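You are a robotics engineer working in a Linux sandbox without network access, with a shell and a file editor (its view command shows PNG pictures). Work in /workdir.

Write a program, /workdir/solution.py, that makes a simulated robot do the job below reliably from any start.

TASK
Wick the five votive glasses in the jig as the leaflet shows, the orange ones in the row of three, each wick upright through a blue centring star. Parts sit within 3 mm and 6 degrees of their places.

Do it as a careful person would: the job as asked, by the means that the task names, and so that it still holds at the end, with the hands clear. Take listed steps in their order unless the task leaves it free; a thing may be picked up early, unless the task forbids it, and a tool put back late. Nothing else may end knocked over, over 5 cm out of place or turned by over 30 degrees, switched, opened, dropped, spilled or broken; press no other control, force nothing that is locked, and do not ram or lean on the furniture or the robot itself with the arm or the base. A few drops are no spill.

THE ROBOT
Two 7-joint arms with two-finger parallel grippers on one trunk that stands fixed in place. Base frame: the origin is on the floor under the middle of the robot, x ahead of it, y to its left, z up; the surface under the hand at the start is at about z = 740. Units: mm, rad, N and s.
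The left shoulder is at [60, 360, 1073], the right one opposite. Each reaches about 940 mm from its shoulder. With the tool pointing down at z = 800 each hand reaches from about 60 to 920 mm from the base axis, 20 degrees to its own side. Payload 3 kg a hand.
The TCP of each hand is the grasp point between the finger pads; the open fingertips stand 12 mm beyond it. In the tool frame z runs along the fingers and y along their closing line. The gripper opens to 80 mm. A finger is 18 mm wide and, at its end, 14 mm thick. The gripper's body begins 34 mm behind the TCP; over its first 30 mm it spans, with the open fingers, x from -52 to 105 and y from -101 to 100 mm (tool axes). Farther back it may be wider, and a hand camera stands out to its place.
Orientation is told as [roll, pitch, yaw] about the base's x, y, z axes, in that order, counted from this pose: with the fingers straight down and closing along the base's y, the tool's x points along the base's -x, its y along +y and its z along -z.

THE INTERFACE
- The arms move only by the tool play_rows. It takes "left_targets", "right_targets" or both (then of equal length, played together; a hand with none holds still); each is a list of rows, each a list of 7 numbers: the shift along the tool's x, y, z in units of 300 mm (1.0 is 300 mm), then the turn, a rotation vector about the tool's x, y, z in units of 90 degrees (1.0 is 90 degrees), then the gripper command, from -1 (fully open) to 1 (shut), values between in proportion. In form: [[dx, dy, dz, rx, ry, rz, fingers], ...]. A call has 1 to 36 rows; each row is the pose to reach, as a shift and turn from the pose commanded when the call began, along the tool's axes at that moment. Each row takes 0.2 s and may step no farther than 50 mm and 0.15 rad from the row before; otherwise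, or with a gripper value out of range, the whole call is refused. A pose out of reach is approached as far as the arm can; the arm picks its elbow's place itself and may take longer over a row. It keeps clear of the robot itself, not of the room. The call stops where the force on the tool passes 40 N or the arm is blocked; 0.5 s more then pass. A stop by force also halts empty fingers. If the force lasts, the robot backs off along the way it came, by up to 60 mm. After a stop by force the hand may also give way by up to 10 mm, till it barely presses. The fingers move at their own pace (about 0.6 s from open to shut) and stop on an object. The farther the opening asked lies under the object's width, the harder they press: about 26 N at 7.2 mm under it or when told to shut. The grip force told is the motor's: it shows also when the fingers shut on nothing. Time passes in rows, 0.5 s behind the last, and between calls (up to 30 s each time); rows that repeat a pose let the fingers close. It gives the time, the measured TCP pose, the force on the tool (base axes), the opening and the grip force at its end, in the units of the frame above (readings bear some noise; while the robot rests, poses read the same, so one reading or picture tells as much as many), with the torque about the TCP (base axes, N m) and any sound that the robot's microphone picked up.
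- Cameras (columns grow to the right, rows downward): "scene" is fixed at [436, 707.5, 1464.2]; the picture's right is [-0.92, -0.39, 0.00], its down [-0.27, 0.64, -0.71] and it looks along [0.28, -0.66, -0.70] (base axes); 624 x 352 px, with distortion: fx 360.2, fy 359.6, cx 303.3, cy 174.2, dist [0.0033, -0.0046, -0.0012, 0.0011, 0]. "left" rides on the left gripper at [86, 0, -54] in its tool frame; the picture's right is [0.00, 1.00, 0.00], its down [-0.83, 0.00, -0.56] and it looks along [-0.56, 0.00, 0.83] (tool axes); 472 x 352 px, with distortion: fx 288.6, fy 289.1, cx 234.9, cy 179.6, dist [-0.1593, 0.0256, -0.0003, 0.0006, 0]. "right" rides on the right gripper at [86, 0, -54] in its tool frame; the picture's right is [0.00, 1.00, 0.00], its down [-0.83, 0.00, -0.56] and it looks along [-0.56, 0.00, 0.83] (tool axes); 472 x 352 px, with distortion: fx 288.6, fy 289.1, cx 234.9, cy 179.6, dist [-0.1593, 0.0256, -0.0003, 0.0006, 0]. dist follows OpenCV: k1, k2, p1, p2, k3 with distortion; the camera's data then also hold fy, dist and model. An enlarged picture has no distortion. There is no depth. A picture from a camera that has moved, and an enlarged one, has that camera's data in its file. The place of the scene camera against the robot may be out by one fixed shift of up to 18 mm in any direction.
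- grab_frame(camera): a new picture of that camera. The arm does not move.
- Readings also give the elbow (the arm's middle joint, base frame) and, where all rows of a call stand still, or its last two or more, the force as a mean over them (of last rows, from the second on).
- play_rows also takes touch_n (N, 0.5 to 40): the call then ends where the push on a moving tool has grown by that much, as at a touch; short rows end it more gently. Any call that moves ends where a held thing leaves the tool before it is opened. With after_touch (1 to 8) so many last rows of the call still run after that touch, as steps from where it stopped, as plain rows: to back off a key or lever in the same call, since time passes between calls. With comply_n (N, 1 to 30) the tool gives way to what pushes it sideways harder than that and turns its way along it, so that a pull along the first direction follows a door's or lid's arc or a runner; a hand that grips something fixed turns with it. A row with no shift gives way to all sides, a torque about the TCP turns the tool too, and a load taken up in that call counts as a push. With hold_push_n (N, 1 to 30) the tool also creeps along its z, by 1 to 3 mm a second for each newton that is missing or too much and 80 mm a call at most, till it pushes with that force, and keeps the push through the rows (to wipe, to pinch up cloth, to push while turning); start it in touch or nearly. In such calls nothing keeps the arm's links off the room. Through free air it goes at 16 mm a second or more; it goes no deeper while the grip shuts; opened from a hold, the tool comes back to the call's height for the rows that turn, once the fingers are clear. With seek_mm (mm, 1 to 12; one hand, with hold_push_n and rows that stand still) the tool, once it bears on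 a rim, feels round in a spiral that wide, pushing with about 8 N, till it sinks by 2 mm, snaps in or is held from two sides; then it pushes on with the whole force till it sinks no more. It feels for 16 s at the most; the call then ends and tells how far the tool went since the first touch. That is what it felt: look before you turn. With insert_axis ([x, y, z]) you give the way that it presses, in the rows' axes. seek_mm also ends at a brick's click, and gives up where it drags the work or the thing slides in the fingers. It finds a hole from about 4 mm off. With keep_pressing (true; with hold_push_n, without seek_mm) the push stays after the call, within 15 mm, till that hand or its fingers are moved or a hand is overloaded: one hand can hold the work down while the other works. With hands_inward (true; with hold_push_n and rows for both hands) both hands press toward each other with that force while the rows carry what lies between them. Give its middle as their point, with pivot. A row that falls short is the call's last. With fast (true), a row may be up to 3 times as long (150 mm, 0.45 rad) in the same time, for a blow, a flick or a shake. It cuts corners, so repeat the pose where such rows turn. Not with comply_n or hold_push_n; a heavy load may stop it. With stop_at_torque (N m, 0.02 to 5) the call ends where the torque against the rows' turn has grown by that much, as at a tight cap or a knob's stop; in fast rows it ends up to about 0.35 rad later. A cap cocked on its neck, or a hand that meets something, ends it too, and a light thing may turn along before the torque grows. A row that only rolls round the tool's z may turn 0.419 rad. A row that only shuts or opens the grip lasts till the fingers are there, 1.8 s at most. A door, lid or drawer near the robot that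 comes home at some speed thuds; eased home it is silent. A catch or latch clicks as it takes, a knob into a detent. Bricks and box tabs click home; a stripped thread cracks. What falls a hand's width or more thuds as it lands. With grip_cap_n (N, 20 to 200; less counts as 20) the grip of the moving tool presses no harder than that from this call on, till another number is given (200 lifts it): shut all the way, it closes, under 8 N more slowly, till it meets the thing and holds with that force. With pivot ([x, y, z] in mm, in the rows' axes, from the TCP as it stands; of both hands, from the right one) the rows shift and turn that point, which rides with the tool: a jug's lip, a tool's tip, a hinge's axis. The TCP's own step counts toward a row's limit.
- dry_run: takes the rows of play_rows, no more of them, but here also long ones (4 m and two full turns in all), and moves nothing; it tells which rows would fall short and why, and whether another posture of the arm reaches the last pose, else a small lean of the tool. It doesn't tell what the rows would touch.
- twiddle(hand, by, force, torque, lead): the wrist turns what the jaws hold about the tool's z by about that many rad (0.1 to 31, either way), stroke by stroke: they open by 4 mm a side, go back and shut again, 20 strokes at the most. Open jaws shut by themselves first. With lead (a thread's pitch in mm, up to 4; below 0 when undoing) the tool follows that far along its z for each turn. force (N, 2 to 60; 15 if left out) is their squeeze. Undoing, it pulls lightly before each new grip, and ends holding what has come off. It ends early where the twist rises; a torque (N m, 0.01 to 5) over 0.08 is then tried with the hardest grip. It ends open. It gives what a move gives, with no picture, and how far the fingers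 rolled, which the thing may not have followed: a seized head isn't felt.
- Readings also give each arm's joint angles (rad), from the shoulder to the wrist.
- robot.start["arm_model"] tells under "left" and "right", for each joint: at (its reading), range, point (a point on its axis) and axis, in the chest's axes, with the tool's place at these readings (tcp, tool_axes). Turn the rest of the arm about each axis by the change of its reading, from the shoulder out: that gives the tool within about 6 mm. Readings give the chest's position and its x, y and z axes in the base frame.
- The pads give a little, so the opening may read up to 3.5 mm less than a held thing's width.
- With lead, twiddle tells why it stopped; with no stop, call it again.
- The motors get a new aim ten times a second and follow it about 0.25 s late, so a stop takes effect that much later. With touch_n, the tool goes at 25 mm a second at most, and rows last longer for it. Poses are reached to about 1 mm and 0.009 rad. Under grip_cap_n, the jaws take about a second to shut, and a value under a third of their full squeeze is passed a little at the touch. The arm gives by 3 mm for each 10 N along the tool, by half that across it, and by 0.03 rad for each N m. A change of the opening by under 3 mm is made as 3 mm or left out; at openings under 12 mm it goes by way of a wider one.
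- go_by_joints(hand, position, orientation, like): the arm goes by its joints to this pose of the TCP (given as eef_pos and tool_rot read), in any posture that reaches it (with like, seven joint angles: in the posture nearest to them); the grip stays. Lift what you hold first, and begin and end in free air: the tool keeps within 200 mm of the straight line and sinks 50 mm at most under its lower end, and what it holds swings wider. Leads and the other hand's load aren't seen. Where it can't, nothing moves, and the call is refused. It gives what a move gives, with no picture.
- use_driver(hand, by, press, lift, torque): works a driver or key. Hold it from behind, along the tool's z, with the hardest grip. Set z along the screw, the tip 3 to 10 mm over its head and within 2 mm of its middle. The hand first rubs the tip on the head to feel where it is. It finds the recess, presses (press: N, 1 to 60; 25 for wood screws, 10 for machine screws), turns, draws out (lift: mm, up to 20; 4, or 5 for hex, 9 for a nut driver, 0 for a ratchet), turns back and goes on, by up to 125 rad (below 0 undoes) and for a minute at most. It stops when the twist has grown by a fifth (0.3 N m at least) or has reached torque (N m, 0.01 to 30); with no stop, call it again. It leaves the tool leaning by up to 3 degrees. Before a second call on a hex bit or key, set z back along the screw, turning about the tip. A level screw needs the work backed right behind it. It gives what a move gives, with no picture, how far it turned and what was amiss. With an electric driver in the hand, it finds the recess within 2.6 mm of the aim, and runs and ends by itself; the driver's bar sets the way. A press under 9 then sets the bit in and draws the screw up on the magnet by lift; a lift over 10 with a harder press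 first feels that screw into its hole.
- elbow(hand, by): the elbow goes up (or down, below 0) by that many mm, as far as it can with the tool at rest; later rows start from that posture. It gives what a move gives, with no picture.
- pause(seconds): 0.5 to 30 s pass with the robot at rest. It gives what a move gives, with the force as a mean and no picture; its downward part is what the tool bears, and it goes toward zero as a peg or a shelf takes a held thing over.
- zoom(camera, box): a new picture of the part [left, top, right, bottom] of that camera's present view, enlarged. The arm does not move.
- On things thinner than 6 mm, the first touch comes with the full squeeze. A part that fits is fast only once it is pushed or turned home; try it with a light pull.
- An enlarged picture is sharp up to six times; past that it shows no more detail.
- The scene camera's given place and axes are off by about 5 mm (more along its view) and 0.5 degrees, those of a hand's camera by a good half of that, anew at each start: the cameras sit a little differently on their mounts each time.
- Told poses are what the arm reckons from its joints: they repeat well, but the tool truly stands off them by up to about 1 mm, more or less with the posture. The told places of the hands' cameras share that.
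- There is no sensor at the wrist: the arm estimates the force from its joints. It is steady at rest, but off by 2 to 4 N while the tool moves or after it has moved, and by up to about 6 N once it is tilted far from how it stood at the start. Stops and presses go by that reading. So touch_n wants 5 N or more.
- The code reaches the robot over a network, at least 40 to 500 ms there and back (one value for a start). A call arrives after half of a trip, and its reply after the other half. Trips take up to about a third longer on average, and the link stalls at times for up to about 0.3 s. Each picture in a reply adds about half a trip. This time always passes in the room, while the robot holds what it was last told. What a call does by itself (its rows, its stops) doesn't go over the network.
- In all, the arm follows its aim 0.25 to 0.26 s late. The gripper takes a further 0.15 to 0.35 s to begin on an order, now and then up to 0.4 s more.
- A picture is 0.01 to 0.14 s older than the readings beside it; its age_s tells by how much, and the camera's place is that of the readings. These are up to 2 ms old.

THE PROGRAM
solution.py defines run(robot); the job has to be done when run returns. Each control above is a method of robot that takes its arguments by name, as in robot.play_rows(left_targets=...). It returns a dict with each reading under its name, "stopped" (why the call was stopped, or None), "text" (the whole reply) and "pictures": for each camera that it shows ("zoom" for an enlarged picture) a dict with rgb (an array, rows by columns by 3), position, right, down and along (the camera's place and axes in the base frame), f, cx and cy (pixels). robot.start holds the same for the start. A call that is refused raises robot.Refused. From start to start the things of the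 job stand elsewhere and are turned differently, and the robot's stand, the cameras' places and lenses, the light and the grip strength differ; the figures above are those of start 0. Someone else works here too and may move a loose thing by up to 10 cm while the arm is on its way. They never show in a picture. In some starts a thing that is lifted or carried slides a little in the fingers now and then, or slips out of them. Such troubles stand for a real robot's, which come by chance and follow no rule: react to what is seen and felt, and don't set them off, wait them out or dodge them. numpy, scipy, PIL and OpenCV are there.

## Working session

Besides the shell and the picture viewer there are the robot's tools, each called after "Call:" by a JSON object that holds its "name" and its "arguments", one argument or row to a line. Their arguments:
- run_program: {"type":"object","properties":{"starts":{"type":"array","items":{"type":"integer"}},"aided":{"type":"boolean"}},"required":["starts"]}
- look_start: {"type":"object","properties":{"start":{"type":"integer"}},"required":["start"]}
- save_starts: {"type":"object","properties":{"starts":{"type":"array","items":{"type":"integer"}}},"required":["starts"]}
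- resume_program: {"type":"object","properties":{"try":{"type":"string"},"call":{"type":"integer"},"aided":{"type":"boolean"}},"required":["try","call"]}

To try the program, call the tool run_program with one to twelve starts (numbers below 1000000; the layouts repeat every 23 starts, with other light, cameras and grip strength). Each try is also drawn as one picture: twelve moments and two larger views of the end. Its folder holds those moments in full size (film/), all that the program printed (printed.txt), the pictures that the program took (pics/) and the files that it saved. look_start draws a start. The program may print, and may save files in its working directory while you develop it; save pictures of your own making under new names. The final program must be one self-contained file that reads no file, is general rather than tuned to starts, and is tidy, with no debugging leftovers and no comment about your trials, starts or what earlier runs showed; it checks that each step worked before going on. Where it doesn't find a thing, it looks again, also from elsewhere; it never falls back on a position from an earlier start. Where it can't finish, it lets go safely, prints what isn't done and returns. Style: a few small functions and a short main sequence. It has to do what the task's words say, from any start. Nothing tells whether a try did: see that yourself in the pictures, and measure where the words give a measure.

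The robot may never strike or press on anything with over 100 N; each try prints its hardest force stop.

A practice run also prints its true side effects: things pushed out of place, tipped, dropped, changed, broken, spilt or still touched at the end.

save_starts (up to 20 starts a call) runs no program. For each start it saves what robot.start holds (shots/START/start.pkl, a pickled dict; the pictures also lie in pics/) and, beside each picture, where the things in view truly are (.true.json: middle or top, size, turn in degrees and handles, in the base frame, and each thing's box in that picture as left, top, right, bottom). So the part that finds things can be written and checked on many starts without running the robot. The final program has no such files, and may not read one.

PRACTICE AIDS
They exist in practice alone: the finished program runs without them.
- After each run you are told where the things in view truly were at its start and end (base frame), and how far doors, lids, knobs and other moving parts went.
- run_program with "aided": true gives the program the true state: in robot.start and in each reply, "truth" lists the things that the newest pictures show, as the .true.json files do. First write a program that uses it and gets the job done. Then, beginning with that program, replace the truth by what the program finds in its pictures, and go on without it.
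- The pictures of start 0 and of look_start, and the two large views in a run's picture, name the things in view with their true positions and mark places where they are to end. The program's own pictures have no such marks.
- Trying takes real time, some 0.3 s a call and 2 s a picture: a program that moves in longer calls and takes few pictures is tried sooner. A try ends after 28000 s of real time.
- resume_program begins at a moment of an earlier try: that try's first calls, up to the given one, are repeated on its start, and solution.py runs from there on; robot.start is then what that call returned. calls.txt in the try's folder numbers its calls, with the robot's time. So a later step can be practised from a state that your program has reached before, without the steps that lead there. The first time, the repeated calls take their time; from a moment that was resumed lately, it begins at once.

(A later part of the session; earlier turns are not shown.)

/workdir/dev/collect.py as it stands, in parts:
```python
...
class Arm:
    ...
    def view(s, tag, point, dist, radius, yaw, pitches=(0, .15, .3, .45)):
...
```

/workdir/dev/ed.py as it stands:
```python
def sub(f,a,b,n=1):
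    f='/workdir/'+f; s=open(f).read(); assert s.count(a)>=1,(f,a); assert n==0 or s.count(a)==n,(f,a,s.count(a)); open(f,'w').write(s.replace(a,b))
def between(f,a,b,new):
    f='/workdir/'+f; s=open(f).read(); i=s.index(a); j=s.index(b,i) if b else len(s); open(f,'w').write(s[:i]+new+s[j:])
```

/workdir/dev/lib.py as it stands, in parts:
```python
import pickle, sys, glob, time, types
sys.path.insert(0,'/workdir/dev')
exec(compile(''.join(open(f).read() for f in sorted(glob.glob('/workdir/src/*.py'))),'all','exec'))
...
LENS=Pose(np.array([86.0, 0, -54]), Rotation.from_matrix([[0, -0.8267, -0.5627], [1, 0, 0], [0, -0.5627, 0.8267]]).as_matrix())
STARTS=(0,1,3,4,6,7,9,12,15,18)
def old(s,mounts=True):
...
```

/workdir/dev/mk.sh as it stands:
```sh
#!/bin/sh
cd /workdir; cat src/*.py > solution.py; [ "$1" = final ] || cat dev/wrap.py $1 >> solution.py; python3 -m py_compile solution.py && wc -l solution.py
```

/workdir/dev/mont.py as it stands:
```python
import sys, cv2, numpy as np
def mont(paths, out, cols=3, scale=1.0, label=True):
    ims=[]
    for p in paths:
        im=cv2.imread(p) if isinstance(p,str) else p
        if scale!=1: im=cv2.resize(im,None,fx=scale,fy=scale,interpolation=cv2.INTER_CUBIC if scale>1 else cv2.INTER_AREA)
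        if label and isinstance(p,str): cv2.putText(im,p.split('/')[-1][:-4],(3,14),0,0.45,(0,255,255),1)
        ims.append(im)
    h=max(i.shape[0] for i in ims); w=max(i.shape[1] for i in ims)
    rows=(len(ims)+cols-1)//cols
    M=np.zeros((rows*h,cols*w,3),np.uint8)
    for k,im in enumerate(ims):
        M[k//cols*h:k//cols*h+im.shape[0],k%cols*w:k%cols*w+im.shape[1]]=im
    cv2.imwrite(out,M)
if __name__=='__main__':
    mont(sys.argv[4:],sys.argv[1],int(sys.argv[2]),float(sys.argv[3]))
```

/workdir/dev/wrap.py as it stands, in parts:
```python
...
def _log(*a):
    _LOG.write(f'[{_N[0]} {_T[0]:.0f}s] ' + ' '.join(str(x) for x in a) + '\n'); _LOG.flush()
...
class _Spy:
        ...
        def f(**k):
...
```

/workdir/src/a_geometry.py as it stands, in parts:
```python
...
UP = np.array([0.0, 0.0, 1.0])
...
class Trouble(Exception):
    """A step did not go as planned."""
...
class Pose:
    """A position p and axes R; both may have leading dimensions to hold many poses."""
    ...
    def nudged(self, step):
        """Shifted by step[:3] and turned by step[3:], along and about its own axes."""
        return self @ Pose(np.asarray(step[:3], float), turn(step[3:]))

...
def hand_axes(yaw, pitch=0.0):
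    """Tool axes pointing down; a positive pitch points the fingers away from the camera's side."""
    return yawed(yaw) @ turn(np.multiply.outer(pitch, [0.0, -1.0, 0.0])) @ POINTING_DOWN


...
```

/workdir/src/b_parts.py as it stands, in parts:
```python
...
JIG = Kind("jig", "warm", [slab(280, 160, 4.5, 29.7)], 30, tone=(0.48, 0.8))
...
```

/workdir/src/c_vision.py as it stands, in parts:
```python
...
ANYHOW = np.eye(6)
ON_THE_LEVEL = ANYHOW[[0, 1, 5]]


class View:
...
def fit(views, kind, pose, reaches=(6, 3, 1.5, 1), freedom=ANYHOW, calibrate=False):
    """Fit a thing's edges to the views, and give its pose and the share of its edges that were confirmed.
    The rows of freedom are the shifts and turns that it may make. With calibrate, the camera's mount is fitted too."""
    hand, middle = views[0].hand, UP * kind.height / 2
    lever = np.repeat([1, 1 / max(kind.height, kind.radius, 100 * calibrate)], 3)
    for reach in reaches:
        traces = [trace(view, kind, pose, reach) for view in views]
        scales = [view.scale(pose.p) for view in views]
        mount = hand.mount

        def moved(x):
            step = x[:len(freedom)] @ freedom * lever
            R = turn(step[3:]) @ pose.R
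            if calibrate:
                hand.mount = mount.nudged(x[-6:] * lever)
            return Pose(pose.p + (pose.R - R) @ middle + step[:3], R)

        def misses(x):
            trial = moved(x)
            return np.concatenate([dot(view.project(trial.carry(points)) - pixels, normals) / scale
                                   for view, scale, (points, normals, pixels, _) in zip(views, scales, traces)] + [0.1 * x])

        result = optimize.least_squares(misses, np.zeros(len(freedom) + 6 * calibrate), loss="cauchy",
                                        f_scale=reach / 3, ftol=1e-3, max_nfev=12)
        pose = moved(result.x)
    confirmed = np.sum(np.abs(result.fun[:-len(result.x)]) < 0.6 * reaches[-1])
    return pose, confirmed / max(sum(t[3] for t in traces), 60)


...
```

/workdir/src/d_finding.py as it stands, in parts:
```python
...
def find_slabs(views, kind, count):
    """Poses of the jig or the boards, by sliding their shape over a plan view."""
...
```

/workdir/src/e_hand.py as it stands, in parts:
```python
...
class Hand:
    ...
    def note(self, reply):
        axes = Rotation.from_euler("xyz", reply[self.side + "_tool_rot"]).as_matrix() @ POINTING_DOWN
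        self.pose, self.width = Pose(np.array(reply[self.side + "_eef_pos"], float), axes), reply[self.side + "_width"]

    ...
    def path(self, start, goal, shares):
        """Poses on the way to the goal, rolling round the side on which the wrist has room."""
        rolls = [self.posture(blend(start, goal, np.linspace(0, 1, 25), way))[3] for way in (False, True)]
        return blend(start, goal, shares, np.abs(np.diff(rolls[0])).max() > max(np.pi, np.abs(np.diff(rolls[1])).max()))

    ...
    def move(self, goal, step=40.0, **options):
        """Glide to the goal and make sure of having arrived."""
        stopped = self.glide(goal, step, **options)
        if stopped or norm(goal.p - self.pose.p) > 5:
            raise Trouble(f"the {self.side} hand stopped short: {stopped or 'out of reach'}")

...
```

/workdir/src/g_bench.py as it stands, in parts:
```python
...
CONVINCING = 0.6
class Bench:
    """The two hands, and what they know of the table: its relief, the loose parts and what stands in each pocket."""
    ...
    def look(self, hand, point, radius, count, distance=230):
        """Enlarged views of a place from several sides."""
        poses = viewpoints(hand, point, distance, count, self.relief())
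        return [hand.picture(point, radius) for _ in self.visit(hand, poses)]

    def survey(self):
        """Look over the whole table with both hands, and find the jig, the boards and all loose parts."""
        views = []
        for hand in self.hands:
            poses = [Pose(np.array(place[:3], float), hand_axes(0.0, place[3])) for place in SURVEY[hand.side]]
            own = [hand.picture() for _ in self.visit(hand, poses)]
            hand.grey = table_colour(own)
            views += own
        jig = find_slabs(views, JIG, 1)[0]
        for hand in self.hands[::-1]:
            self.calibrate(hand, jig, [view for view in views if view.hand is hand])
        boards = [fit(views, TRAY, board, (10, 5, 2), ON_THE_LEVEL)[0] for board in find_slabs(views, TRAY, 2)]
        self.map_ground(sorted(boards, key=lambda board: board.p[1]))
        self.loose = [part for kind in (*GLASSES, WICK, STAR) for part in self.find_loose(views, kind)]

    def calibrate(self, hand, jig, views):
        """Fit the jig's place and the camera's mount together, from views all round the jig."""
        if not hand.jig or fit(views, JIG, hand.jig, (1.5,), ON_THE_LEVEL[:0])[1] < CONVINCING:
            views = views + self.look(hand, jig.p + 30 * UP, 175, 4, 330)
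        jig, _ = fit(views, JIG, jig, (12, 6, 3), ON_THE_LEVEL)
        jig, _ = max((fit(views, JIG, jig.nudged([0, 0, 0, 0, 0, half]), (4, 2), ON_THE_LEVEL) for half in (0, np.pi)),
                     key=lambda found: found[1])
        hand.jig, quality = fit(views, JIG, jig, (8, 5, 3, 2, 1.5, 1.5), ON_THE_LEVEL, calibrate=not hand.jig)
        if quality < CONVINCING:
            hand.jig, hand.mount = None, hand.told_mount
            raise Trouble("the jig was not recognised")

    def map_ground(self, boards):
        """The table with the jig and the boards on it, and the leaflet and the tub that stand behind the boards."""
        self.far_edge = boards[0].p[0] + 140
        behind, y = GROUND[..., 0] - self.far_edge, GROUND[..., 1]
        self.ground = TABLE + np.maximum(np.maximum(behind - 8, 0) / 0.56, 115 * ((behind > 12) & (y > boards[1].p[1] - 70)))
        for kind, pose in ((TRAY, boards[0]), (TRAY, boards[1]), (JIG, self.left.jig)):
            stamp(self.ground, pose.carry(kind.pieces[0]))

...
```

```bash
cd /workdir && ls runs runs/008_start1 && cut -c1-230 runs/008_start1/log.txt | head -120
```

```text
runs:
002_start0
003_start0
004_start0
005_start0
005_start13
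005_start3
005_start6
006_start0
006_start4
007_start1
007_start12
007_start15
007_start18
007_start3
007_start6
007_start7
007_start9
008_start1

runs/008_start1:
calls.txt
data.pkl
film
film.png
log.txt
pics
printed.txt
solution.py
[1 2s]    . play r 6 [429.7, -400.6, 1080.3] [0. 0. 0.] w 80.0 F [1.7, 1.4, 3.3] q [-0.  -0.6 -0.1  2.6 -0.   1.1 -0.1]  
[2 4s]    . play l 6 [620.4, 49.7, 1120.1] [-0. 20.  0.] w 80.0 F [-1.3, 0.3, 0.8] q [0.4 0.5 0.1 1.2 0.1 1.8 0.5]  
[4 6s]    . play l 8 [559.6, 250.5, 1120.5] [-0. 20.  0.] w 80.0 F [-0.5, -1.5, 1.6] q [0.2 0.1 0.  1.8 0.1 1.6 0.2]  
[6 8s]    . play l 6 [689.9, 249.7, 1099.9] [ 1. 20.  0.] w 80.0 F [0.3, -0.2, 0.3] q [0.1 0.5 0.  1.2 0.  1.8 0.2]  
[8 10s]    . play l 8 [690.9, 479.5, 1098.3] [-0. 20. -0.] w 80.0 F [1.5, -2.0, 0.4] q [-0.1  0.6 -0.1  1.2 -0.   1.8 -0.2]  
[10 12s]    . play l 6 [560.0, 500.6, 1119.4] [-0. 20. -0.] w 80.0 F [0.3, -1.3, 0.5] q [-0.1  0.1 -0.1  1.8 -0.1  1.6 -0.2]  
[12 14s]    . play l 7 [430.8, 399.2, 1079.3] [ 0. -1.  0.] w 80.0 F [1.2, 1.4, 1.3] q [-0.1 -0.6 -0.   2.6 -0.   1.1 -0.1]  
[13 17s]    . play r 8 [560.0, -249.8, 1099.5] [-0. 20. -0.] w 80.0 F [1.6, 0.4, 1.6] q [0.1 0.1 0.1 1.8 0.1 1.6 0.2]  
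[15 19s]    . play r 6 [690.6, -249.5, 1080.7] [-0. 20. -0.] w 80.0 F [2.7, 0.1, 2.2] q [0.1 0.5 0.1 1.2 0.  1.7 0.2]  
[17 21s]    . play r 6 [719.5, -299.4, 990.0] [ 0. -6.  0.] w 80.0 F [0.8, 0.9, 0.1] q [ 0.1  0.4  0.   1.8 -0.   0.9  0.1]  
[19 23s]    . play r 7 [720.7, -129.8, 989.9] [ 0. -6. -0.] w 80.0 F [-0.4, -1.4, 3.3] q [ 0.3  0.5  0.1  1.6 -0.1  0.9  0.4]  
[21 25s]    . play r 7 [619.5, -30.3, 1099.5] [ 0. 20.  0.] w 80.0 F [0.6, -0.6, 2.2] q [0.4 0.6 0.2 1.2 0.1 1.7 0.5]  
[23 28s]    . play r 7 [578.0, 107.6, 997.4] [-0.  6. 15.] w 80.0 F [2.3, 0.2, 0.8] q [ 0.6  0.6  0.2  1.4 -0.1  1.3  0.5]  
[25 30s]    . play r 9 [546.1, 188.4, 977.6] [  0.  -5. -30.] w 80.0 F [1.9, 0.2, 2.6] q [ 0.8  0.7  0.1  1.4 -0.2  1.1  1.5]  
[27 35s]    . play r 20 [653.7, 8.3, 977.9] [ 0. -6. 90.] w 80.0 F [0.0, 2.4, 0.3] q [ 0.2  0.6  0.4  1.6 -0.2  1.  -0.9]  
[29 39s]    . play r 18 [680.8, 135.5, 1008.5] [   0.   17. -165.] w 80.0 F [0.1, -0.8, 0.2] q [ 0.3  0.8  0.6  1.2 -0.7  1.  -2.4]  
[30 39s]   fit#0 jig v [5, 6, 7, 8, 9, 10, 11, 12, 13] [654.6 119.6 740. ] ax[  0.   0. 100.] yaw173.3 d [ 2.6 -8.4  0. ] q0.49
[30 39s]   fit#1 jig v [5, 6, 7, 8, 9, 10, 11, 12, 13] [654.6 119.4 740. ] ax[  0.   0. 100.] yaw173.2 d [-0.  -0.3  0. ] q0.34
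[30 39s]   fit#2 jig v [5, 6, 7, 8, 9, 10, 11, 12, 13] [653.9 118.6 740. ] ax[  0.   0. 100.] yaw-6.8 d [-0.7 -1.   0. ] q0.45
[30 39s]   fit#3 jig v [5, 6, 7, 8, 9, 10, 11, 12, 13] [656.4 120.7 740. ] ax[  0.   0. 100.] yaw-7.0 d [2.6 2.1 0. ] q0.96
[31 45s]    . play r 22 [500.2, -250.7, 1060.0] [-3. -4. 55.] w 80.0 F [0.6, 1.4, 2.0] q [-0.2 -0.3  0.4  2.5  0.2  0.9 -0.9]  
[32 47s]    . play r 9 [430.7, -400.1, 1081.3] [-1.  0.  0.] w 80.0 F [1.4, 1.3, 2.1] q [-0.5 -0.6  0.3  2.6  0.2  1.1 -0.3]  
[33 50s]    . play l 10 [584.9, 167.0, 996.6] [  0.   6. -30.] w 80.0 F [-0.1, -0.6, 1.0] q [ 0.2  0.2  0.2  2.  -0.1  1.  -0.1]  
[35 53s]    . play l 13 [598.0, 73.8, 997.5] [-0.  6. 45.] w 80.0 F [0.1, -0.2, 1.9] q [0.3 0.3 0.1 1.9 0.1 1.  1.2]  
[37 58s]    . play l 20 [610.2, 282.4, 948.6] [ -0. -17. -75.] w 80.0 F [-0.3, -1.3, 1.0] q [-0.1  0.2  0.2  2.2  0.4  0.7 -1.5]  
[39 61s]    . play l 10 [690.5, 194.0, 996.6] [   0.    6. -120.] w 80.0 F [-0.6, 0.7, 0.9] q [ 0.1  0.4  0.2  1.8 -0.2  1.  -1.7]  
[40 61s]   fit#4 jig v [0, 1, 2, 3, 4, 14, 15, 16, 17] [657.1 126.3 740. ] ax[  0.   0. 100.] yaw173.3 d [ 5.1 -1.7  0. ] q0.42
[40 61s]   fit#5 jig v [0, 1, 2, 3, 4, 14, 15, 16, 17] [657.1 126.5 740. ] ax[  0.   0. 100.] yaw173.2 d [-0.   0.2  0. ] q0.32
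[40 61s]   fit#6 jig v [0, 1, 2, 3, 4, 14, 15, 16, 17] [656.7 125.4 740. ] ax[  0.   0. 100.] yaw-6.8 d [-0.5 -1.   0. ] q0.31
[40 61s]   fit#7 jig v [0, 1, 2, 3, 4, 14, 15, 16, 17] [655.8 121.9 740. ] ax[  0.   0. 100.] yaw173.1 d [-1.3 -4.6  0. ] q0.65
[40 61s]   fit#8 board v [0, 1, 2, 3, 4, 5, 6, 7, 8, 9] [707.  404.5 740. ] ax[  0.   0. 100.] yaw0.0 d [1.  3.5 0. ] q0.55
[40 61s]   fit#9 board v [0, 1, 2, 3, 4, 5, 6, 7, 8, 9] [ 707.7 -176.2  740. ] ax[  0.   0. 100.] yaw-0.1 d [ 1.7 -1.2  0. ] q0.79
[40 61s]   recognise#10 orange glass v [0, 2, 3, 4] [738.  450.3 755.8] ax[  1.2  -0.2 100. ] yaw74.3 d [ -2.    2.3 -15.2] q0.65
[40 61s]   recognise#11 orange glass v [1, 2, 3, 9] [807.6 321.8 753.2] ax[  2.    0.7 100. ] yaw-50.3 d [  3.6   1.8 -17.8] q0.57
[40 61s]   recognise#12 orange glass v [0, 1, 2, 3, 4, 9] [654.2 299.1 754.1] ax[ -0.6  -0.6 100. ] yaw-0.8 d [ -1.8  -0.9 -16.9] q0.54
[40 61s]   recognise#13 green glass v [1, 2, 3, 4] [656.2 529.3 754.2] ax[ 0.2 48.  87.8] yaw73.2 d [  0.2 -18.7  -2.8] q0.63
[40 61s]   recognise#14 green glass v [0, 1, 2, 3, 4] [635.9 426.9 755.9] ax[ -0.5   0.7 100. ] yaw-174.3 d [ -0.1  -1.1 -15.1] q0.56
[40 61s]   recognise#15 wick v [0, 5, 6, 7, 8] [ 808.3 -268.3  749.7] ax[ -2.1   1.2 100. ] yaw-0.2 d [ 0.3 -0.3 -3.3] q0.80
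[40 61s]   recognise#16 wick v [1, 2, 5, 6, 7, 8, 9] [ 808.2 -176.2  749.7] ax[ -0.7   0.3 100. ] yaw-0.3 d [ 0.2 -0.2 -3.3] q0.69
[40 61s]   recognise#17 wick v [0, 2, 6, 7, 8, 9] [808.2 -84.1 750. ] ax[  0.9  -0.2 100. ] yaw0.4 d [ 0.2 -0.1 -3. ] q0.61
[40 61s]   recognise#18 wick v [0, 1, 2, 5, 6, 9] [526.6 -55.2 750.6] ax[-6.7 -2.4 99.7] yaw51.9 d [ 2.6  0.8 11.6] q0.36
[40 61s]   recognise#19 wick v [0, 2, 5, 6, 7, 8, 9] [ 808.3 -130.3  749.8] ax[ -1.6   0.7 100. ] yaw21.6 d [-3.7 -2.3 -3.2] q0.66
[40 61s]   recognise#20 wick v [5, 6, 7] [ 681.9 -430.1  766.3] ax[  3.8 -78.7  61.6] yaw-131.2 d [-2.1 21.9 27.3] q0.30
[40 61s]   recognise#21 wick v [1, 5, 6, 7, 8] [ 808.4 -222.2  749.6] ax[ -1.    0.4 100. ] yaw-1.2 d [ 4.4  1.8 -3.4] q0.77
[40 61s]   recognise#22 wick v [0, 5, 6, 9] [ 628.5 -215.8  771.2] ax[  2.2 -10.4  99.4] yaw4.1 d [ 0.5  4.2 18.2] q0.47
[40 61s]   recognise#23 wick v [0, 5, 6, 9] [ 616.3 -193.7  762.9] ax[ 5.4 -1.7 99.8] yaw145.7 d [ 0.3 -1.7  9.9] q0.25
[40 61s]   recognise#24 wick v [5, 6, 7, 9] [ 683.6 -428.8  746.5] ax[ -7.2 -21.2  97.5] yaw2.2 d [ 7.6 -0.8  7.5] q0.32
[40 61s]   recognise#25 wick v [0, 1, 5, 6, 7, 8, 9] [ 711.8 -214.1  760.5] ax[12.8  1.7 99.2] yaw22.1 d [-4.2 -2.1  7.5] q0.24
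[40 61s]   recognise#26 wick v [0, 1, 2, 5, 6, 9] [570.7 -99.4 734.1] ax[-15.1   8.2  98.5] yaw-156.6 d [10.7 -3.4 -4.9] q0.21
[40 61s]   recognise#27 star v [0, 1, 2, 5, 6, 9] [526.4 -54.2 738. ] ax[-0.5 -4.  99.9] yaw-1.1 d [ 2.4  1.8 -5. ] q0.61
[40 61s]   recognise#28 star v [0, 1, 5, 6, 9] [ 628.4 -215.8  752.1] ax[ 3.6 -3.9 99.9] yaw29.1 d [ 0.4  0.2 -4.9] q0.50
[40 61s]   recognise#29 star v [0, 2, 6, 7, 8, 9] [740.2 -46.4 749.3] ax[-2.8 33.4 94.2] yaw6.4 d [ 0.2 -6.4 -0.7] q0.58
[40 61s]   recognise#30 star v [0, 1, 2, 5, 6, 7, 8, 9] [658.1 -90.  753.3] ax[  0.1   1.9 100. ] yaw87.4 d [-1.9 -2.  -3.7] q0.53
[40 61s]   recognise#31 star v [0, 1, 5, 6, 7, 8, 9] [ 706.3 -215.7  753.6] ax[  0.4  -0.9 100. ] yaw48.1 d [-1.7  0.3  3.6] q0.50
[40 61s] ADVANCE slot 0 count 1
[41 71s]    . play l 7 [749.1, 127.3, 899.7] [ -0.  -6. -90.] w 80.0 F [-0.4, -0.1, 1.5] q [ 0.1  0.7  0.2  1.5 -0.1  0.9 -1.2]  
[43 75s]    . play l 13 [695.8, 91.8, 899.7] [ -0.  -6. -15.] w 80.0 F [0.7, -0.4, 1.2] q [ 0.5  0.6 -0.1  1.7  0.   0.7  0.1]  
[44 75s]   fit#32 jig v [18, 19] [655.5 121.5 740. ] ax[  0.   0. 100.] yaw173.1 d [-0.3 -0.5  0. ] q0.52
[44 75s]   recognise#33 orange glass v [18, 19] [741.3  71.4 763.1] ax[-0.3 -4.6 99.9] yaw177.5 d [-3.2 -3.   5.9] q0.07
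[45 77s]    . play l 8 [629.5, 303.3, 917.1] [-0.  5. -0.] w 80.0 F [0.4, -1.6, 1.2] q [ 0.2  0.3 -0.2  2.1  0.1  0.9  0. ]  
[47 81s]    . play l 16 [657.7, 324.6, 916.1] [ -0.   6. -90.] w 80.0 F [-0.3, -0.8, 0.8] q [ 0.1  0.4 -0.   2.  -0.1  0.8 -1.4]  
[49 85s]    . play l 14 [704.8, 308.7, 909.0] [  -0.   -6. -165.] w 80.0 F [0.2, -0.6, 1.5] q [-0.1  0.5  0.2  1.7 -0.1  1.  -2.7]  
[50 85s]   recognise#34 orange glass v [20, 21, 22] [654.2 298.9 753.9] ax[ -1.3  -0.5 100. ] yaw49.4 d [ 0.  -0.1 -0.1] q0.80
[50 85s] PICK left orange glass [654.2 298.9 753.9] ax[ -1.3  -0.5 100. ] yaw49.4 tool [653.7 298.7 795.9] ax[   1.3    0.5 -100. ] yaw124.4 theta 0
[51 90s]    . play l 18 [652.9, 297.8, 840.6] [  1.  -0. -56.] w 72.0 F [0.8, 0.2, 1.6] q [ 0.2  0.5 -0.1  2.1  0.1  0.6 -0.9]  
[52 90s]   fit#35 orange glass v [23] [654.2 298.9 753.9] ax[ -1.3  -0.5 100. ] yaw49.4 d [0. 0. 0.] q0.00
[52 90s] !! TROUBLE in pick the orange glass has been moved
[52 90s] !! TROUBLE in advance the orange glass has been moved
[52 90s] RECOVER 
[53 91s]    . play l 3 [653.2, 297.9, 841.8] [  1.  -0. -56.] w 72.0 F [0.1, -0.4, 0.5] q [ 0.2  0.5 -0.1  2.1  0.1  0.6 -0.9]  
[54 94s]    . play l 12 [620.0, 49.8, 1120.5] [-0. 20. -0.] w 80.0 F [-0.3, -0.5, 1.4] q [ 0.5  0.5 -0.1  1.2  0.2  1.8  0.4]  
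[56 96s]    . play l 8 [559.3, 250.6, 1119.8] [-0. 20.  0.] w 80.0 F [0.8, -0.8, 1.8] q [ 0.4  0.1 -0.2  1.8  0.1  1.6  0.2]  
[58 98s]    . play l 6 [690.2, 250.1, 1099.9] [ 0. 20.  0.] w 80.0 F [0.9, -0.6, 1.8] q [ 0.3  0.6 -0.2  1.2  0.2  1.8  0.1]  
[60 101s]    . play l 8 [689.5, 480.0, 1100.3] [ 0. 20.  0.] w 80.0 F [0.9, -2.5, 1.7] q [ 0.1  0.6 -0.3  1.2  0.1  1.8 -0.3]  
[62 103s]    . play l 6 [560.5, 499.6, 1119.4] [ 0. 20.  0.] w 80.0 F [0.9, -1.3, 1.2] q [ 0.1  0.1 -0.4  1.8 -0.1  1.6 -0.3]  
[64 105s]    . play l 7 [430.6, 398.8, 1081.7] [-0.  0.  0.] w 80.0 F [1.1, 0.5, 0.7] q [ 0.2 -0.6 -0.3  2.6 -0.2  1.1  0. ]  
[65 107s]    . play r 7 [560.2, -250.5, 1099.8] [ 0. 20. -0.] w 80.0 F [0.4, 0.5, 2.1] q [-0.4  0.1  0.6  1.8  0.   1.6  0.2]  
[67 109s]    . play r 6 [690.4, -249.1, 1079.9] [-0. 20.  0.] w 80.0 F [0.5, 0.8, 2.8] q [-0.2  0.6  0.5  1.2 -0.2  1.7  0.3]  
[69 111s]    . play r 6 [719.6, -300.9, 990.1] [ 0. -6. -0.] w 80.0 F [1.1, 2.9, 1.6] q [-0.4  0.4  0.6  1.8 -0.3  0.9  0.3]  
[71 113s]    . play r 7 [719.6, -130.0, 989.4] [-0. -6. -0.] w 80.0 F [1.5, 0.6, 2.9] q [-0.1  0.5  0.5  1.6 -0.4  1.   0.6]  
[73 115s]    . play r 7 [620.4, -30.3, 1101.6] [ 0. 20.  0.] w 80.0 F [2.7, -0.8, 3.5] q [ 0.1  0.6  0.7  1.2 -0.2  1.7  0.7]  
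[74 115s]   fit#36 jig v [29, 30, 31, 32, 33] [656.4 120.7 740. ] ax[  0.   0. 100.] yaw-7.0 d [0. 0. 0.] q0.00
[75 118s]    . play r 7 [577.7, 101.5, 994.8] [ 0.  6. 15.] w 80.0 F [2.7, -1.5, 3.6] q [ 0.2  0.7  0.7  1.4 -0.4  1.3  0.7]  
[77 120s]    . play r 9 [549.3, 182.4, 974.9] [ -0.  -6. -30.] w 80.0 F [0.8, -1.6, 1.4] q [ 0.5  0.7  0.5  1.4 -0.4  1.2  1.6]  
[79 125s]    . play r 20 [656.4, 0.4, 974.3] [ 0. -6. 90.] w 80.0 F [0.9, -0.2, 3.5] q [-0.2  0.7  0.9  1.6 -0.5  1.1 -0.7]  
[81 130s]    . play r 18 [685.4, 130.7, 1006.3] [   0.   17. -165.] w 80.0 F [1.1, -2.1, 0.2] q [ 0.1  1.   1.   1.2 -1.   1.1 -2.3]  
[82 130s]   fit#37 jig v [29, 30, 31, 32, 33, 34, 35, 36, 37] [656.4 121.  740. ] ax[  0.   0. 100.] yaw173.1 d [ 1.4 -1.   0. ] q0.70
[82 130s]   fit#38 jig v [29, 30, 31, 32, 33, 34, 35, 36, 37] [656.4 121.  740. ] ax[  0.   0. 100.] yaw173.1 d [-0. -0.  0.] q0.66
[82 130s]   fit#39 jig v [29, 30, 31, 32, 33, 34, 35, 36, 37] [656.4 121.  740. ] ax[  0.   0. 100.] yaw-7.0 d [-0. -0.  0.] q0.96
[82 130s]   fit#40 jig v [29, 30, 31, 32, 33, 34, 35, 36, 37] [656.4 121.  740. ] ax[  0.   0. 100.] yaw-6.9 d [-0. -0.  0.] q0.90
[82 130s]   fit#41 jig v [24, 25, 26, 27, 28] [655.8 121.9 740. ] ax[  0.   0. 100.] yaw173.1 d [0. 0. 0.] q0.00
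[83 135s]    . play r 22 [536.3, -177.4, 1048.0] [-7. -3. 82.] w 80.0 F [1.7, -0.5, 1.1] q [-1.7  0.3  2.1  2.3 -0.4  0.9 -0.8]  STOP stopped in row 20 (right hand): the arm was blocked (forearm on something outside); the commande
[83 135s] !! TROUBLE in recover the right hand stopped short: stopped in row 20 (right hand): the arm was blocked (forearm on something outside); the commanded pose is now the measured one
[83 135s] CRASH Traceback (most recent call last):
  File "solution.py", line 984, in build
    if advance(bench, slot, count):
       ~~~~~~~^^^^^^^^^^^^^^^^^^^^
  File "solution.py", line 1048, in g
    try: return f(*a, **k)
                ~^^^^^^^^^
  File "solution.py", line 974, in advance
    shift(bench, stack[layer] or min(spare, key=lambda part: part.pose.tilt + 0.1 * part.pose.p[0]), hand, places[layer])
    ~~~~~^^^^^^^^^^^^^^^^^^^^^^^^^^^^^^^^^^^^^^^^^^^^^^^^^^^^^^^^^^^^^^^^^^^^^^^^^^^^^^^^^^^^^^^^^^^^^^^^^^^^^^^^^^^^^^^^
  File "solution.py", line 922, in shift
    pick(bench, hand, part, grasp)
    ~~~~^^^^^^^^^^^^^^^^^^^^^^^^^^
  File "solution.py", line 1048, in g
    try: return f(*a, **k)
                ~^^^^^^^^^
  File "solution.py", line 885, in pick
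    raise Trouble(f"the {kind.name} has been moved")
<run_path>.Trouble: the orange glass has been moved

During handling of the above exception, another exception occurred:

Traceback (most recent call last):
  File "solution.py", line 1066, in run
    try: _run(_Spy(robot))
         ~~~~^^^^^^^^^^^^^
  File "solution.py", line 997, in run
```

View /workdir/start0/pics/000_scene.png

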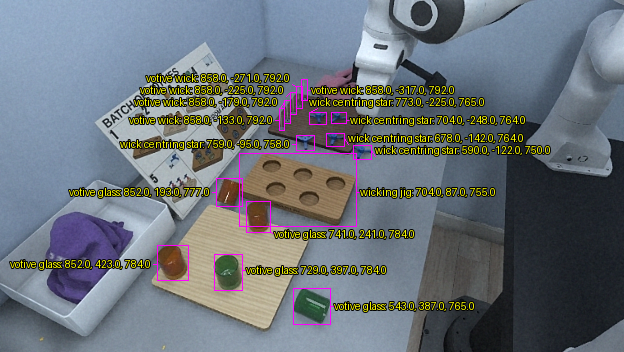

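```bash
cd /workdir && cat dev/ed.py dev/lib.py | head -70 && cat > /tmp/e1.py <<'EOF'
import sys; sys.path.insert(0,'/workdir/dev')
from ed import *
sub('src/c_vision.py', "np.abs(result.fun[:-len(result.x)])", "np.abs(result.fun[:len(result.fun) - len(result.x)])")
between('src/g_bench.py', "    def calibrate(self", "    def map_ground", '''    def calibrate(self, hand, jig):
        """Fit the jig's place and the camera's mount together, from views all round the jig."""
        views = self.look(hand, jig.p + 30 * UP, 175, 4, 330)
        jig, _ = fit(views, JIG, jig, (12, 8, 5, 3), ON_THE_LEVEL, calibrate=True)
        jig, _ = max((fit(views, JIG, jig.nudged([0, 0, 0, 0, 0, half]), (4, 2), ON_THE_LEVEL) for half in (0, np.pi)),
                     key=lambda found: found[1])
        hand.jig, quality = fit(views, JIG, jig, (5, 3, 2, 1.5, 1.5), ON_THE_LEVEL, calibrate=True)
        if quality < CONVINCING:
            hand.jig, hand.mount = None, hand.told_mount
            raise Trouble("the jig was not recognised")

''')
EOF
python3 /tmp/e1.py; grep -n "def map_ground" src/g_bench.py
```

```text
def sub(f,a,b,n=1):
    f='/workdir/'+f; s=open(f).read(); assert s.count(a)>=1,(f,a); assert n==0 or s.count(a)==n,(f,a,s.count(a)); open(f,'w').write(s.replace(a,b))
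def between(f,a,b,new):
    f='/workdir/'+f; s=open(f).read(); i=s.index(a); j=s.index(b,i) if b else len(s); open(f,'w').write(s[:i]+new+s[j:])
import pickle, sys, glob, time, types
sys.path.insert(0,'/workdir/dev')
exec(compile(''.join(open(f).read() for f in sorted(glob.glob('/workdir/src/*.py'))),'all','exec'))
from mont import mont
np.set_printoptions(precision=2, suppress=True, linewidth=190)
LENS=Pose(np.array([86.0, 0, -54]), Rotation.from_matrix([[0, -0.8267, -0.5627], [1, 0, 0], [0, -0.5627, 0.8267]]).as_matrix())
STARTS=(0,1,3,4,6,7,9,12,15,18)
def old(s,mounts=True):
    import shape0
    D=pickle.load(open(f'/workdir/data/{s}.pkl','rb')); M=pickle.load(open('/workdir/data/mounts2.pk','rb'))
    H={}
    for side in ('left','right'):
        g=shape0.gains([v for v in D['views'] if v['side']==side and v['tag']=='survey'])
        H[side]=types.SimpleNamespace(side=side,width=80,grey=-np.log(g).astype(np.float32),mount=LENS.nudged(M[s,side][0]) if mounts else LENS,jig=Pose(M[s,side][1].p,M[s,side][1].R))
    V=[]
    for v in D['views']:
        h=H[v['side']]; h.pose=Pose(v['p'],v['R']); w=View(h,v['pic']); w.tag=v['tag']; w.point=v['point']; w.rgb=v['pic']['rgb']; V.append(w)
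    return H,V,D['truth']
def draw(view,kind,pose,im=None):
    im=cv2.cvtColor(view.rgb,cv2.COLOR_RGB2BGR) if im is None else im
    for P,n,g in features(view,kind,pose):
        for u in view.project(pose.carry(P)): cv2.circle(im,tuple(int(round(x*16)) for x in u),8,(0,255,255),-1,shift=4)
    return im
91:    def map_ground(self, boards):
```

```bash
cd /workdir && cat > dev/t15.py <<'EOF'
from lib import *
import collections
for s in STARTS:
    H,V,T=old(s,False)
    if s==0: print(collections.Counter((v.hand.side,v.tag) for v in V))
    for h in H.values(): h.told_mount=LENS
    jig=find_slabs([v for v in V if v.tag=='survey'],JIG,1)[0]
    out=[]
    for side,h in H.items():
        views=[v for v in V if v.hand is h and v.tag in('survey','jig')]
        t=time.time(); found=[]
        for half in (0,np.pi):
            h.mount=LENS
            p,_=fit(views,JIG,jig.nudged([0,0,0,0,0,half]),(12,6),ON_THE_LEVEL)
            p,q=fit(views,JIG,p,(8,5,3,2,1.5,1.5),ON_THE_LEVEL,calibrate=True)
            found.append((q,p,h.mount))
        q,p,m=max(found,key=lambda f:f[0])
        out.append(f"{side} q {found[0][0]:.2f} {found[1][0]:.2f} d {np.round(p.p-h.jig.p,1)[:2]} {time.time()-t:.1f}s")
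    print(s,*out)
EOF
cd dev && python3 t15.py
```

```text
Counter({('left', 'glass'): 15, ('right', 'star'): 10, ('left', 'survey'): 5, ('right', 'survey'): 5, ('left', 'jig'): 4, ('right', 'jig'): 4, ('right', 'wick'): 4, ('left', 'pocket'): 1})
0 left q 0.67 0.93 d [ 0.  -0.2] 0.7s right q 0.60 0.95 d [-0.1  0. ] 0.7s
1 left q 0.68 0.91 d [ 0.  -0.1] 0.7s right q 0.62 0.95 d [-0. -0.] 0.7s
3 left q 0.92 0.67 d [ 0.  -0.1] 0.6s right q 0.95 0.66 d [ 0.  -0.1] 0.6s
4 left q 0.66 0.91 d [ 0.  -0.2] 0.6s right q 0.65 0.94 d [ 0. -0.] 0.6s
6 left q 0.91 0.66 d [-0.1 -0.1] 0.6s right q 0.93 0.51 d [-0. -0.] 0.6s
7 left q 0.65 0.89 d [-0.1 -0. ] 0.6s right q 0.57 0.89 d [-0.  0.] 0.6s
9 left q 0.68 0.90 d [-0.   0.1] 0.6s right q 0.65 0.91 d [ 0. -0.] 0.6s
12 left q 0.68 0.91 d [0. 0.] 0.6s right q 0.63 0.92 d [-0. -0.] 0.6s
15 left q 0.61 0.81 d [ 0.1 -0.1] 0.6s right q 0.60 0.91 d [0.  0.1] 0.6s
18 left q 0.63 0.89 d [ 0. -0.] 0.6s right q 0.50 0.88 d [0.1 0. ] 0.6s
```

```bash
cd /workdir && cat > /tmp/e2.py <<'EOF'
import sys; sys.path.insert(0,'/workdir/dev')
from ed import *
between('src/g_bench.py', "    def calibrate(self", "    def map_ground", '''    def calibrate(self, hand, jig, views):
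        """Fit the jig's place and the camera's mount together, from views all round the jig."""
        views, found = views + self.look(hand, jig.p + 30 * UP, 175, 4, 330), []
        for half_turn in (0, np.pi):
            hand.mount = hand.told_mount
            pose, _ = fit(views, JIG, jig.nudged(np.r_[np.zeros(5), half_turn]), (12, 6), ON_THE_LEVEL)
            found.append((*fit(views, JIG, pose, (8, 5, 3, 2, 1.5, 1.5), ON_THE_LEVEL, calibrate=True), hand.mount))
        pose, quality, mount = max(found, key=lambda entry: entry[1])
        hand.jig, hand.mount = (pose, mount) if quality > CONVINCING else (None, hand.told_mount)
        if not hand.jig:
            raise Trouble("the jig was not recognised")

''')
sub('src/g_bench.py', """            self.calibrate(hand, jig, [view for view in views if view.hand is hand])
""", """            own = [view for view in views if view.hand is hand]
            if not hand.jig or fit(own, JIG, hand.jig, (2,), NOT_AT_ALL)[1] < CONVINCING:
                self.calibrate(hand, jig, own)
""")
sub('src/c_vision.py', "ON_THE_LEVEL = ANYHOW[[0, 1, 5]]\n", "ON_THE_LEVEL = ANYHOW[[0, 1, 5]]\nNOT_AT_ALL = ANYHOW[:0]\n")
EOF
python3 /tmp/e2.py; cat > /tmp/x1.py <<'EOF'

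def _run(robot):
    b = Bench(robot); h = b.right
    def st(tag, r):
        _log(tag, np.round(r['right_joint angles'],2), r['right_elbow'], r['right_eef_pos'], [l for l in r['text'].split('\n') if 'elbow' in l and 'right_' not in l and 'left_' not in l])
    b.left.move(Pose(np.array([430,400,1080.]),hand_axes(0.)))
    seq=[(578,107,997,15,-6),(546,188,977,-30,5),(653,8,977,90,6),(680,135,1008,-165,-17),(560,-250,1060,0,0),(430,-400,1080,0,0),(700,-300,950,90,0),(700,-100,950,-90,0),(600,-300,950,180,0),(500,-330,1080,0,0)]
    for rep in range(2):
      for x,y,z,yaw,p in seq:
        h.move(Pose(np.array([x,y,z],float),hand_axes(np.radians(yaw),np.radians(p))))
        r=robot.elbow(hand='right',by=100); h.note(r); st('elbow',r)
EOF
dev/mk.sh /tmp/x1.py
```

```text
1083 solution.py
```

Call:
{"name": "run_program", "arguments": {
  "starts": [1]
}}

```text
start 1: the program ran to its end; ended at 125 s after 49 calls; force stops 0; side effects: none; picture: runs/009_start1/film.png
truly, at the start (base frame, mm): wicking jig middle [656.0, 122.0, 755.0], turned -7.0 degrees; votive glass middle [808.0, 323.0, 784.0], turned 8.0 degrees; votive wick middle [808.0, -83.0, 792.0], turned 90.0 degrees; wick centring star middle [745.0, -43.0, 761.0], turned -115.0 degrees; votive glass middle [739.0, 451.0, 784.0], turned -166.0 degrees; votive wick middle [808.0, -129.0, 792.0], turned 90.0 degrees; wick centring star middle [653.0, -88.0, 764.0], turned 87.0 degrees; votive glass middle [654.0, 299.0, 784.0], turned -106.0 degrees; votive wick middle [808.0, -175.0, 792.0], turned 90.0 degrees; wick centring star middle [705.0, -220.0, 765.0], turned 168.0 degrees; votive glass middle [657.0, 545.0, 777.0], turned 134.0 degrees; votive wick middle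 [808.0, -221.0, 792.0], turned 90.0 degrees; wick centring star middle [526.0, -48.0, 750.0], turned -1.0 degrees; votive glass middle [636.0, 428.0, 784.0], turned -115.0 degrees; votive wick middle [808.0, -267.0, 792.0], turned 90.0 degrees; wick centring star middle [634.0, -215.0, 764.0], turned -90.0 degrees
truly, at the end (base frame, mm): wicking jig middle [656.0, 122.0, 755.0], turned -7.0 degrees; votive glass middle [808.0, 323.0, 784.0], turned 8.0 degrees; votive wick middle [808.0, -83.0, 792.0], turned 90.0 degrees; wick centring star middle [745.0, -43.0, 761.0], turned -115.0 degrees; votive glass middle [739.0, 451.0, 784.0], turned -166.0 degrees; votive wick middle [808.0, -129.0, 792.0], turned 90.0 degrees; wick centring star middle [653.0, -88.0, 764.0], turned 87.0 degrees; votive glass middle [654.0, 299.0, 784.0], turned -106.0 degrees; votive wick middle [808.0, -175.0, 792.0], turned 90.0 degrees; wick centring star middle [705.0, -220.0, 765.0], turned 168.0 degrees; votive glass middle [657.0, 545.0, 777.0], turned 134.0 degrees; votive wick middle [808.0, -221.0, 792.0], turned 90.0 degrees; wick centring star middle [526.0, -48.0, 750.0], turned -1.0 degrees; votive glass middle [636.0, 428.0, 784.0], turned -115.0 degrees; votive wick middle [808.0, -267.0, 792.0], turned 90.0 degrees; wick centring star middle [634.0, -215.0, 764.0], turned -90.0 degrees
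```

```bash
cd /workdir && cut -c1-260 runs/009_start1/log.txt | sed 's/w 80.0 F \[[^]]*\]//' | head -80
```

```text
[1 2s]    . play l 9 [429.9, 400.1, 1080.4] [-0. -0.  0.]  q [ 0.1 -0.6 -0.2  2.6 -0.1  1.1 -0. ]  
[2 6s]    . play r 13 [577.6, 106.9, 997.0] [-0.  6. 15.]  q [ 0.5  0.6  0.3  1.4 -0.2  1.3  0.6]  
[3 7s]    . elbo r 0 [577.6, 106.7, 997.3] [ 0.  6. 15.]  q [ 0.5  0.6  0.3  1.4 -0.2  1.3  0.6] {'hand': 'right', 'by': 100} 
[3 7s] elbow [ 0.47  0.61  0.34  1.4  -0.15  1.26  0.55] [267.2, -225.1, 1287.0] [577.6, 106.7, 997.3] []
[4 9s]    . play r 9 [545.9, 188.1, 977.2] [ -0.  -5. -30.]  q [ 0.7  0.7  0.2  1.3 -0.2  1.1  1.5]  
[5 10s]    . elbo r 0 [545.8, 188.2, 977.5] [ -0.  -5. -30.]  q [ 0.7  0.7  0.2  1.3 -0.2  1.1  1.5] {'hand': 'right', 'by': 100} 
[5 10s] elbow [ 0.74  0.67  0.17  1.35 -0.22  1.13  1.49] [242.1, -175.0, 1271.1] [545.8, 188.2, 977.5] []
[6 14s]    . play r 20 [652.3, 7.8, 976.2] [ 0. -6. 90.]  q [ 0.1  0.6  0.5  1.6 -0.2  1.  -0.9]  
[7 16s]    . elbo r 0 [652.7, 7.8, 976.0] [-0. -6. 90.]  q [ 0.2  0.6  0.4  1.6 -0.1  1.  -0.9] {'hand': 'right', 'by': 100} 
[7 16s] elbow [ 0.21  0.55  0.4   1.6  -0.14  0.97 -0.95] [278.1, -281.0, 1303.0] [652.7, 7.8, 976.0] []
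[8 20s]    . play r 18 [680.1, 134.4, 1008.0] [   0.   17. -165.]  q [ 0.3  0.8  0.6  1.2 -0.6  1.  -2.4]  
[9 21s]    . elbo r 0 [680.2, 134.9, 1008.5] [  -0.   17. -165.]  q [ 0.4  0.7  0.4  1.3 -0.5  0.9 -2.5] {'hand': 'right', 'by': 100} 
[9 21s] elbow [ 0.42  0.74  0.4   1.26 -0.48  0.95 -2.47] [293.0, -219.9, 1253.0] [680.2, 134.9, 1008.5] []
[10 26s]    . play r 22 [594.5, -143.6, 1045.5] [-3. -4. 54.]  q [ 0.2  0.1  0.1  2.1 -0.   0.9 -0.6]  
[11 28s]    . play r 9 [560.6, -249.5, 1060.7] [-1. -0.  0.]  q [ 0.2 -0.1  0.1  2.2 -0.   1.   0.2]  
[12 29s]    . elbo r 0 [560.6, -249.4, 1060.9] [-1. -0.  0.]  q [ 0.2 -0.1  0.1  2.2 -0.   1.   0.2] {'hand': 'right', 'by': 100} 
[12 29s] elbow [ 0.16 -0.09  0.06  2.2  -0.    1.03  0.22] [112.0, -347.1, 1395.0] [560.6, -249.4, 1060.9] []
[13 31s]    . play r 8 [429.9, -400.2, 1078.7] [1. 0. 0.]  q [ 0.1 -0.6 -0.2  2.6 -0.1  1.1 -0. ]  
[14 32s]    . elbo r 0 [430.2, -400.1, 1078.8] [0. 0. 0.]  q [ 0.1 -0.6 -0.2  2.6 -0.1  1.1 -0. ] {'hand': 'right', 'by': 100} 
[14 32s] elbow [ 0.06 -0.56 -0.16  2.59 -0.09  1.11 -0.04] [-37.8, -379.0, 1384.0] [430.2, -400.1, 1078.8] []
[15 36s]    . play r 16 [699.6, -300.0, 950.0] [ 0.  0. 90.]  q [ 0.2  0.4 -0.1  1.8  0.1  0.9 -1.5]  
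[16 37s]    . elbo r 0 [699.6, -300.0, 950.1] [ 0.  0. 90.]  q [ 0.2  0.4 -0.1  1.8  0.1  0.9 -1.5] {'hand': 'right', 'by': 100} 
[16 37s] elbow [ 0.2   0.42 -0.12  1.82  0.06  0.91 -1.51] [260.0, -329.1, 1329.2] [699.6, -300.0, 950.1] []
[17 42s]    . play r 22 [698.9, -145.7, 949.6] [ -0.   0. -49.]  q [ 0.7  0.5 -0.4  1.7  0.3  1.   1. ]  
[18 44s]    . play r 7 [700.2, -100.0, 950.0] [  0.   0. -90.]  q [ 0.8  0.6 -0.5  1.6  0.4  1.   1.8]  
[19 45s]    . elbo r 0 [700.2, -100.3, 950.1] [  0.   0. -90.]  q [ 0.7  0.6 -0.4  1.6  0.3  1.   1.8] {'hand': 'right', 'by': 100} 
[19 45s] elbow [ 0.71  0.59 -0.4   1.59  0.26  1.01  1.81] [262.1, -228.1, 1293.0] [700.2, -100.3, 950.1] []
[20 50s]    . play r 22 [647.2, -204.9, 949.9] [-0. -0. 52.]  q [ 0.3  0.3 -0.   2.   0.   0.8 -0.7]  
[21 55s]    . play r 20 [600.4, -299.7, 950.1] [   0.   -0. -180.]  q [-0.   0.2  0.2  2.2 -0.   0.8 -3. ]  
[22 56s]    . elbo r 0 [600.5, -299.5, 950.0] [   0.   -0. -180.]  q [-0.   0.2  0.2  2.2 -0.   0.8 -3. ] {'hand': 'right', 'by': 100} 
[22 56s] elbow [-0.04  0.15  0.15  2.22 -0.04  0.78 -3.  ] [187.9, -351.9, 1373.0] [600.5, -299.5, 950.0] []
[23 60s]    . play r 22 [522.3, -324.0, 1050.7] [-0. -0. 41.]  q [-0.1 -0.2  0.2  2.4  0.   1.  -0.7]  
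[24 62s]    . play r 7 [500.4, -329.3, 1080.3] [0. 0. 0.]  q [-0.2 -0.3  0.2  2.4  0.1  1.1  0. ]  
[25 63s]    . elbo r 0 [500.5, -329.2, 1080.2] [0. 0. 0.]  q [-0.2 -0.3  0.2  2.4  0.1  1.1  0. ] {'hand': 'right', 'by': 100} 
[25 63s] elbow [-0.16 -0.33  0.22  2.39  0.08  1.08  0.  ] [37.0, -337.8, 1397.9] [500.5, -329.2, 1080.2] []
[26 67s]    . play r 14 [578.8, 105.7, 996.9] [-0.  6. 15.]  q [ 0.4  0.6  0.5  1.4 -0.2  1.3  0.6]  
[27 68s]    . elbo r 0 [578.6, 106.4, 997.7] [-0.  6. 15.]  q [ 0.5  0.6  0.3  1.4 -0.1  1.3  0.5] {'hand': 'right', 'by': 100} 
[27 68s] elbow [ 0.48  0.61  0.32  1.4  -0.14  1.26  0.54] [265.1, -224.0, 1287.1] [578.6, 106.4, 997.7] []
[28 70s]    . play r 9 [546.1, 188.3, 976.4] [ -0.  -5. -30.]  q [ 0.8  0.7  0.2  1.3 -0.2  1.1  1.5]  
[29 71s]    . elbo r 0 [546.3, 187.9, 976.6] [ -0.  -5. -30.]  q [ 0.7  0.7  0.2  1.3 -0.2  1.1  1.5] {'hand': 'right', 'by': 100} 
[29 71s] elbow [ 0.75  0.67  0.16  1.35 -0.2   1.13  1.49] [241.0, -173.0, 1270.0] [546.3, 187.9, 976.6] []
[30 76s]    . play r 20 [653.3, 8.4, 976.6] [ 0. -6. 90.]  q [ 0.1  0.6  0.5  1.6 -0.2  1.  -0.9]  
[31 77s]    . elbo r 0 [653.4, 8.8, 976.3] [ 0. -6. 90.]  q [ 0.2  0.6  0.4  1.6 -0.1  1.  -1. ] {'hand': 'right', 'by': 100} 
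[31 77s] elbow [ 0.23  0.55  0.37  1.59 -0.12  0.98 -0.96] [278.0, -278.0, 1301.9] [653.4, 8.8, 976.3] []
[32 81s]    . play r 18 [680.3, 134.9, 1008.2] [   0.   17. -165.]  q [ 0.3  0.8  0.5  1.2 -0.6  1.  -2.4]  
[33 82s]    . elbo r 0 [680.2, 134.9, 1008.3] [  -0.   17. -165.]  q [ 0.4  0.7  0.4  1.3 -0.5  1.  -2.5] {'hand': 'right', 'by': 100} 
[33 82s] elbow [ 0.43  0.75  0.39  1.25 -0.47  0.95 -2.48] [293.2, -218.8, 1252.9] [680.2, 134.9, 1008.3] []
[34 87s]    . play r 22 [593.6, -142.6, 1044.8] [-3. -4. 54.]  q [ 0.3  0.1  0.1  2.1 -0.   0.9 -0.5]  
[35 90s]    . play r 9 [560.9, -250.2, 1060.5] [-0.  0. -0.]  q [ 0.2 -0.1  0.   2.2  0.   1.   0.2]  
[36 91s]    . elbo r 0 [560.8, -250.7, 1059.9] [-0.  0.  0.]  q [ 0.2 -0.1  0.   2.2  0.   1.   0.2] {'hand': 'right', 'by': 100} 
[36 91s] elbow [ 0.17 -0.09  0.04  2.2   0.    1.03  0.21] [112.0, -346.9, 1395.0] [560.8, -250.7, 1059.9] []
[37 93s]    . play r 7 [430.0, -400.3, 1080.1] [0. 0. 0.]  q [ 0.1 -0.6 -0.2  2.6 -0.1  1.1 -0. ]  
[38 94s]    . elbo r 0 [430.4, -400.4, 1080.5] [-0.  0.  0.]  q [ 0.1 -0.6 -0.2  2.6 -0.1  1.1 -0. ] {'hand': 'right', 'by': 100} 
[38 94s] elbow [ 0.08 -0.56 -0.17  2.58 -0.1   1.11 -0.02] [-37.8, -381.1, 1383.9] [430.4, -400.4, 1080.5] []
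[39 97s]    . play r 16 [699.8, -299.0, 950.3] [ 0. -0. 90.]  q [ 0.2  0.4 -0.1  1.8  0.1  0.9 -1.5]  
[40 98s]    . elbo r 0 [699.7, -298.9, 950.2] [ 0. -0. 90.]  q [ 0.2  0.4 -0.1  1.8  0.1  0.9 -1.5] {'hand': 'right', 'by': 100} 
[40 98s] elbow [ 0.22  0.42 -0.13  1.82  0.07  0.91 -1.52] [260.0, -328.0, 1328.9] [699.7, -298.9, 950.2] []
[41 103s]    . play r 22 [700.5, -145.3, 949.9] [  0.   0. -50.]  q [ 0.7  0.6 -0.4  1.7  0.3  1.   1. ]  
[42 105s]    . play r 7 [699.2, -100.3, 949.6] [  0.   0. -90.]  q [ 0.8  0.6 -0.6  1.6  0.4  1.   1.7]  
[43 106s]    . elbo r 0 [699.1, -100.0, 949.8] [  0.   0. -90.]  q [ 0.7  0.6 -0.4  1.6  0.3  1.   1.8] {'hand': 'right', 'by': 100} 
[43 106s] elbow [ 0.72  0.59 -0.41  1.6   0.26  1.01  1.8 ] [261.1, -226.9, 1293.1] [699.1, -100.0, 949.8] []
[44 111s]    . play r 22 [648.3, -205.3, 949.9] [-0. -0. 52.]  q [ 0.3  0.3 -0.1  2.   0.   0.8 -0.7]  
[45 116s]    . play r 20 [598.4, -299.6, 951.1] [  0.  -0. 180.]  q [-0.   0.1  0.1  2.2 -0.   0.8 -3. ]  
[46 117s]    . elbo r 0 [598.5, -299.6, 951.1] [  0.  -0. 180.]  q [-0.   0.1  0.1  2.2 -0.   0.8 -3. ] {'hand': 'right', 'by': 100} 
[46 117s] elbow [-0.03  0.14  0.14  2.22 -0.03  0.78 -3.01] [186.1, -352.1, 1374.1] [598.5, -299.6, 951.1] []
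[47 122s]    . play r 22 [523.0, -322.9, 1051.0] [-0.  0. 41.]  q [-0.1 -0.2  0.2  2.4  0.   1.  -0.7]  
[48 124s]    . play r 7 [499.9, -330.5, 1079.3] [ 0. -0.  0.]  q [-0.2 -0.3  0.2  2.4  0.1  1.1  0. ]  
[49 125s]    . elbo r 0 [500.2, -330.5, 1079.3] [ 0. -0.  0.]  q [-0.2 -0.3  0.2  2.4  0.1  1.1  0. ] {'hand': 'right', 'by': 100} 
[49 125s] elbow [-0.15 -0.34  0.2   2.4   0.08  1.07  0.  ] [35.0, -339.2, 1398.0] [500.2, -330.5, 1079.3] []
[49 125s] END cpu 0
```

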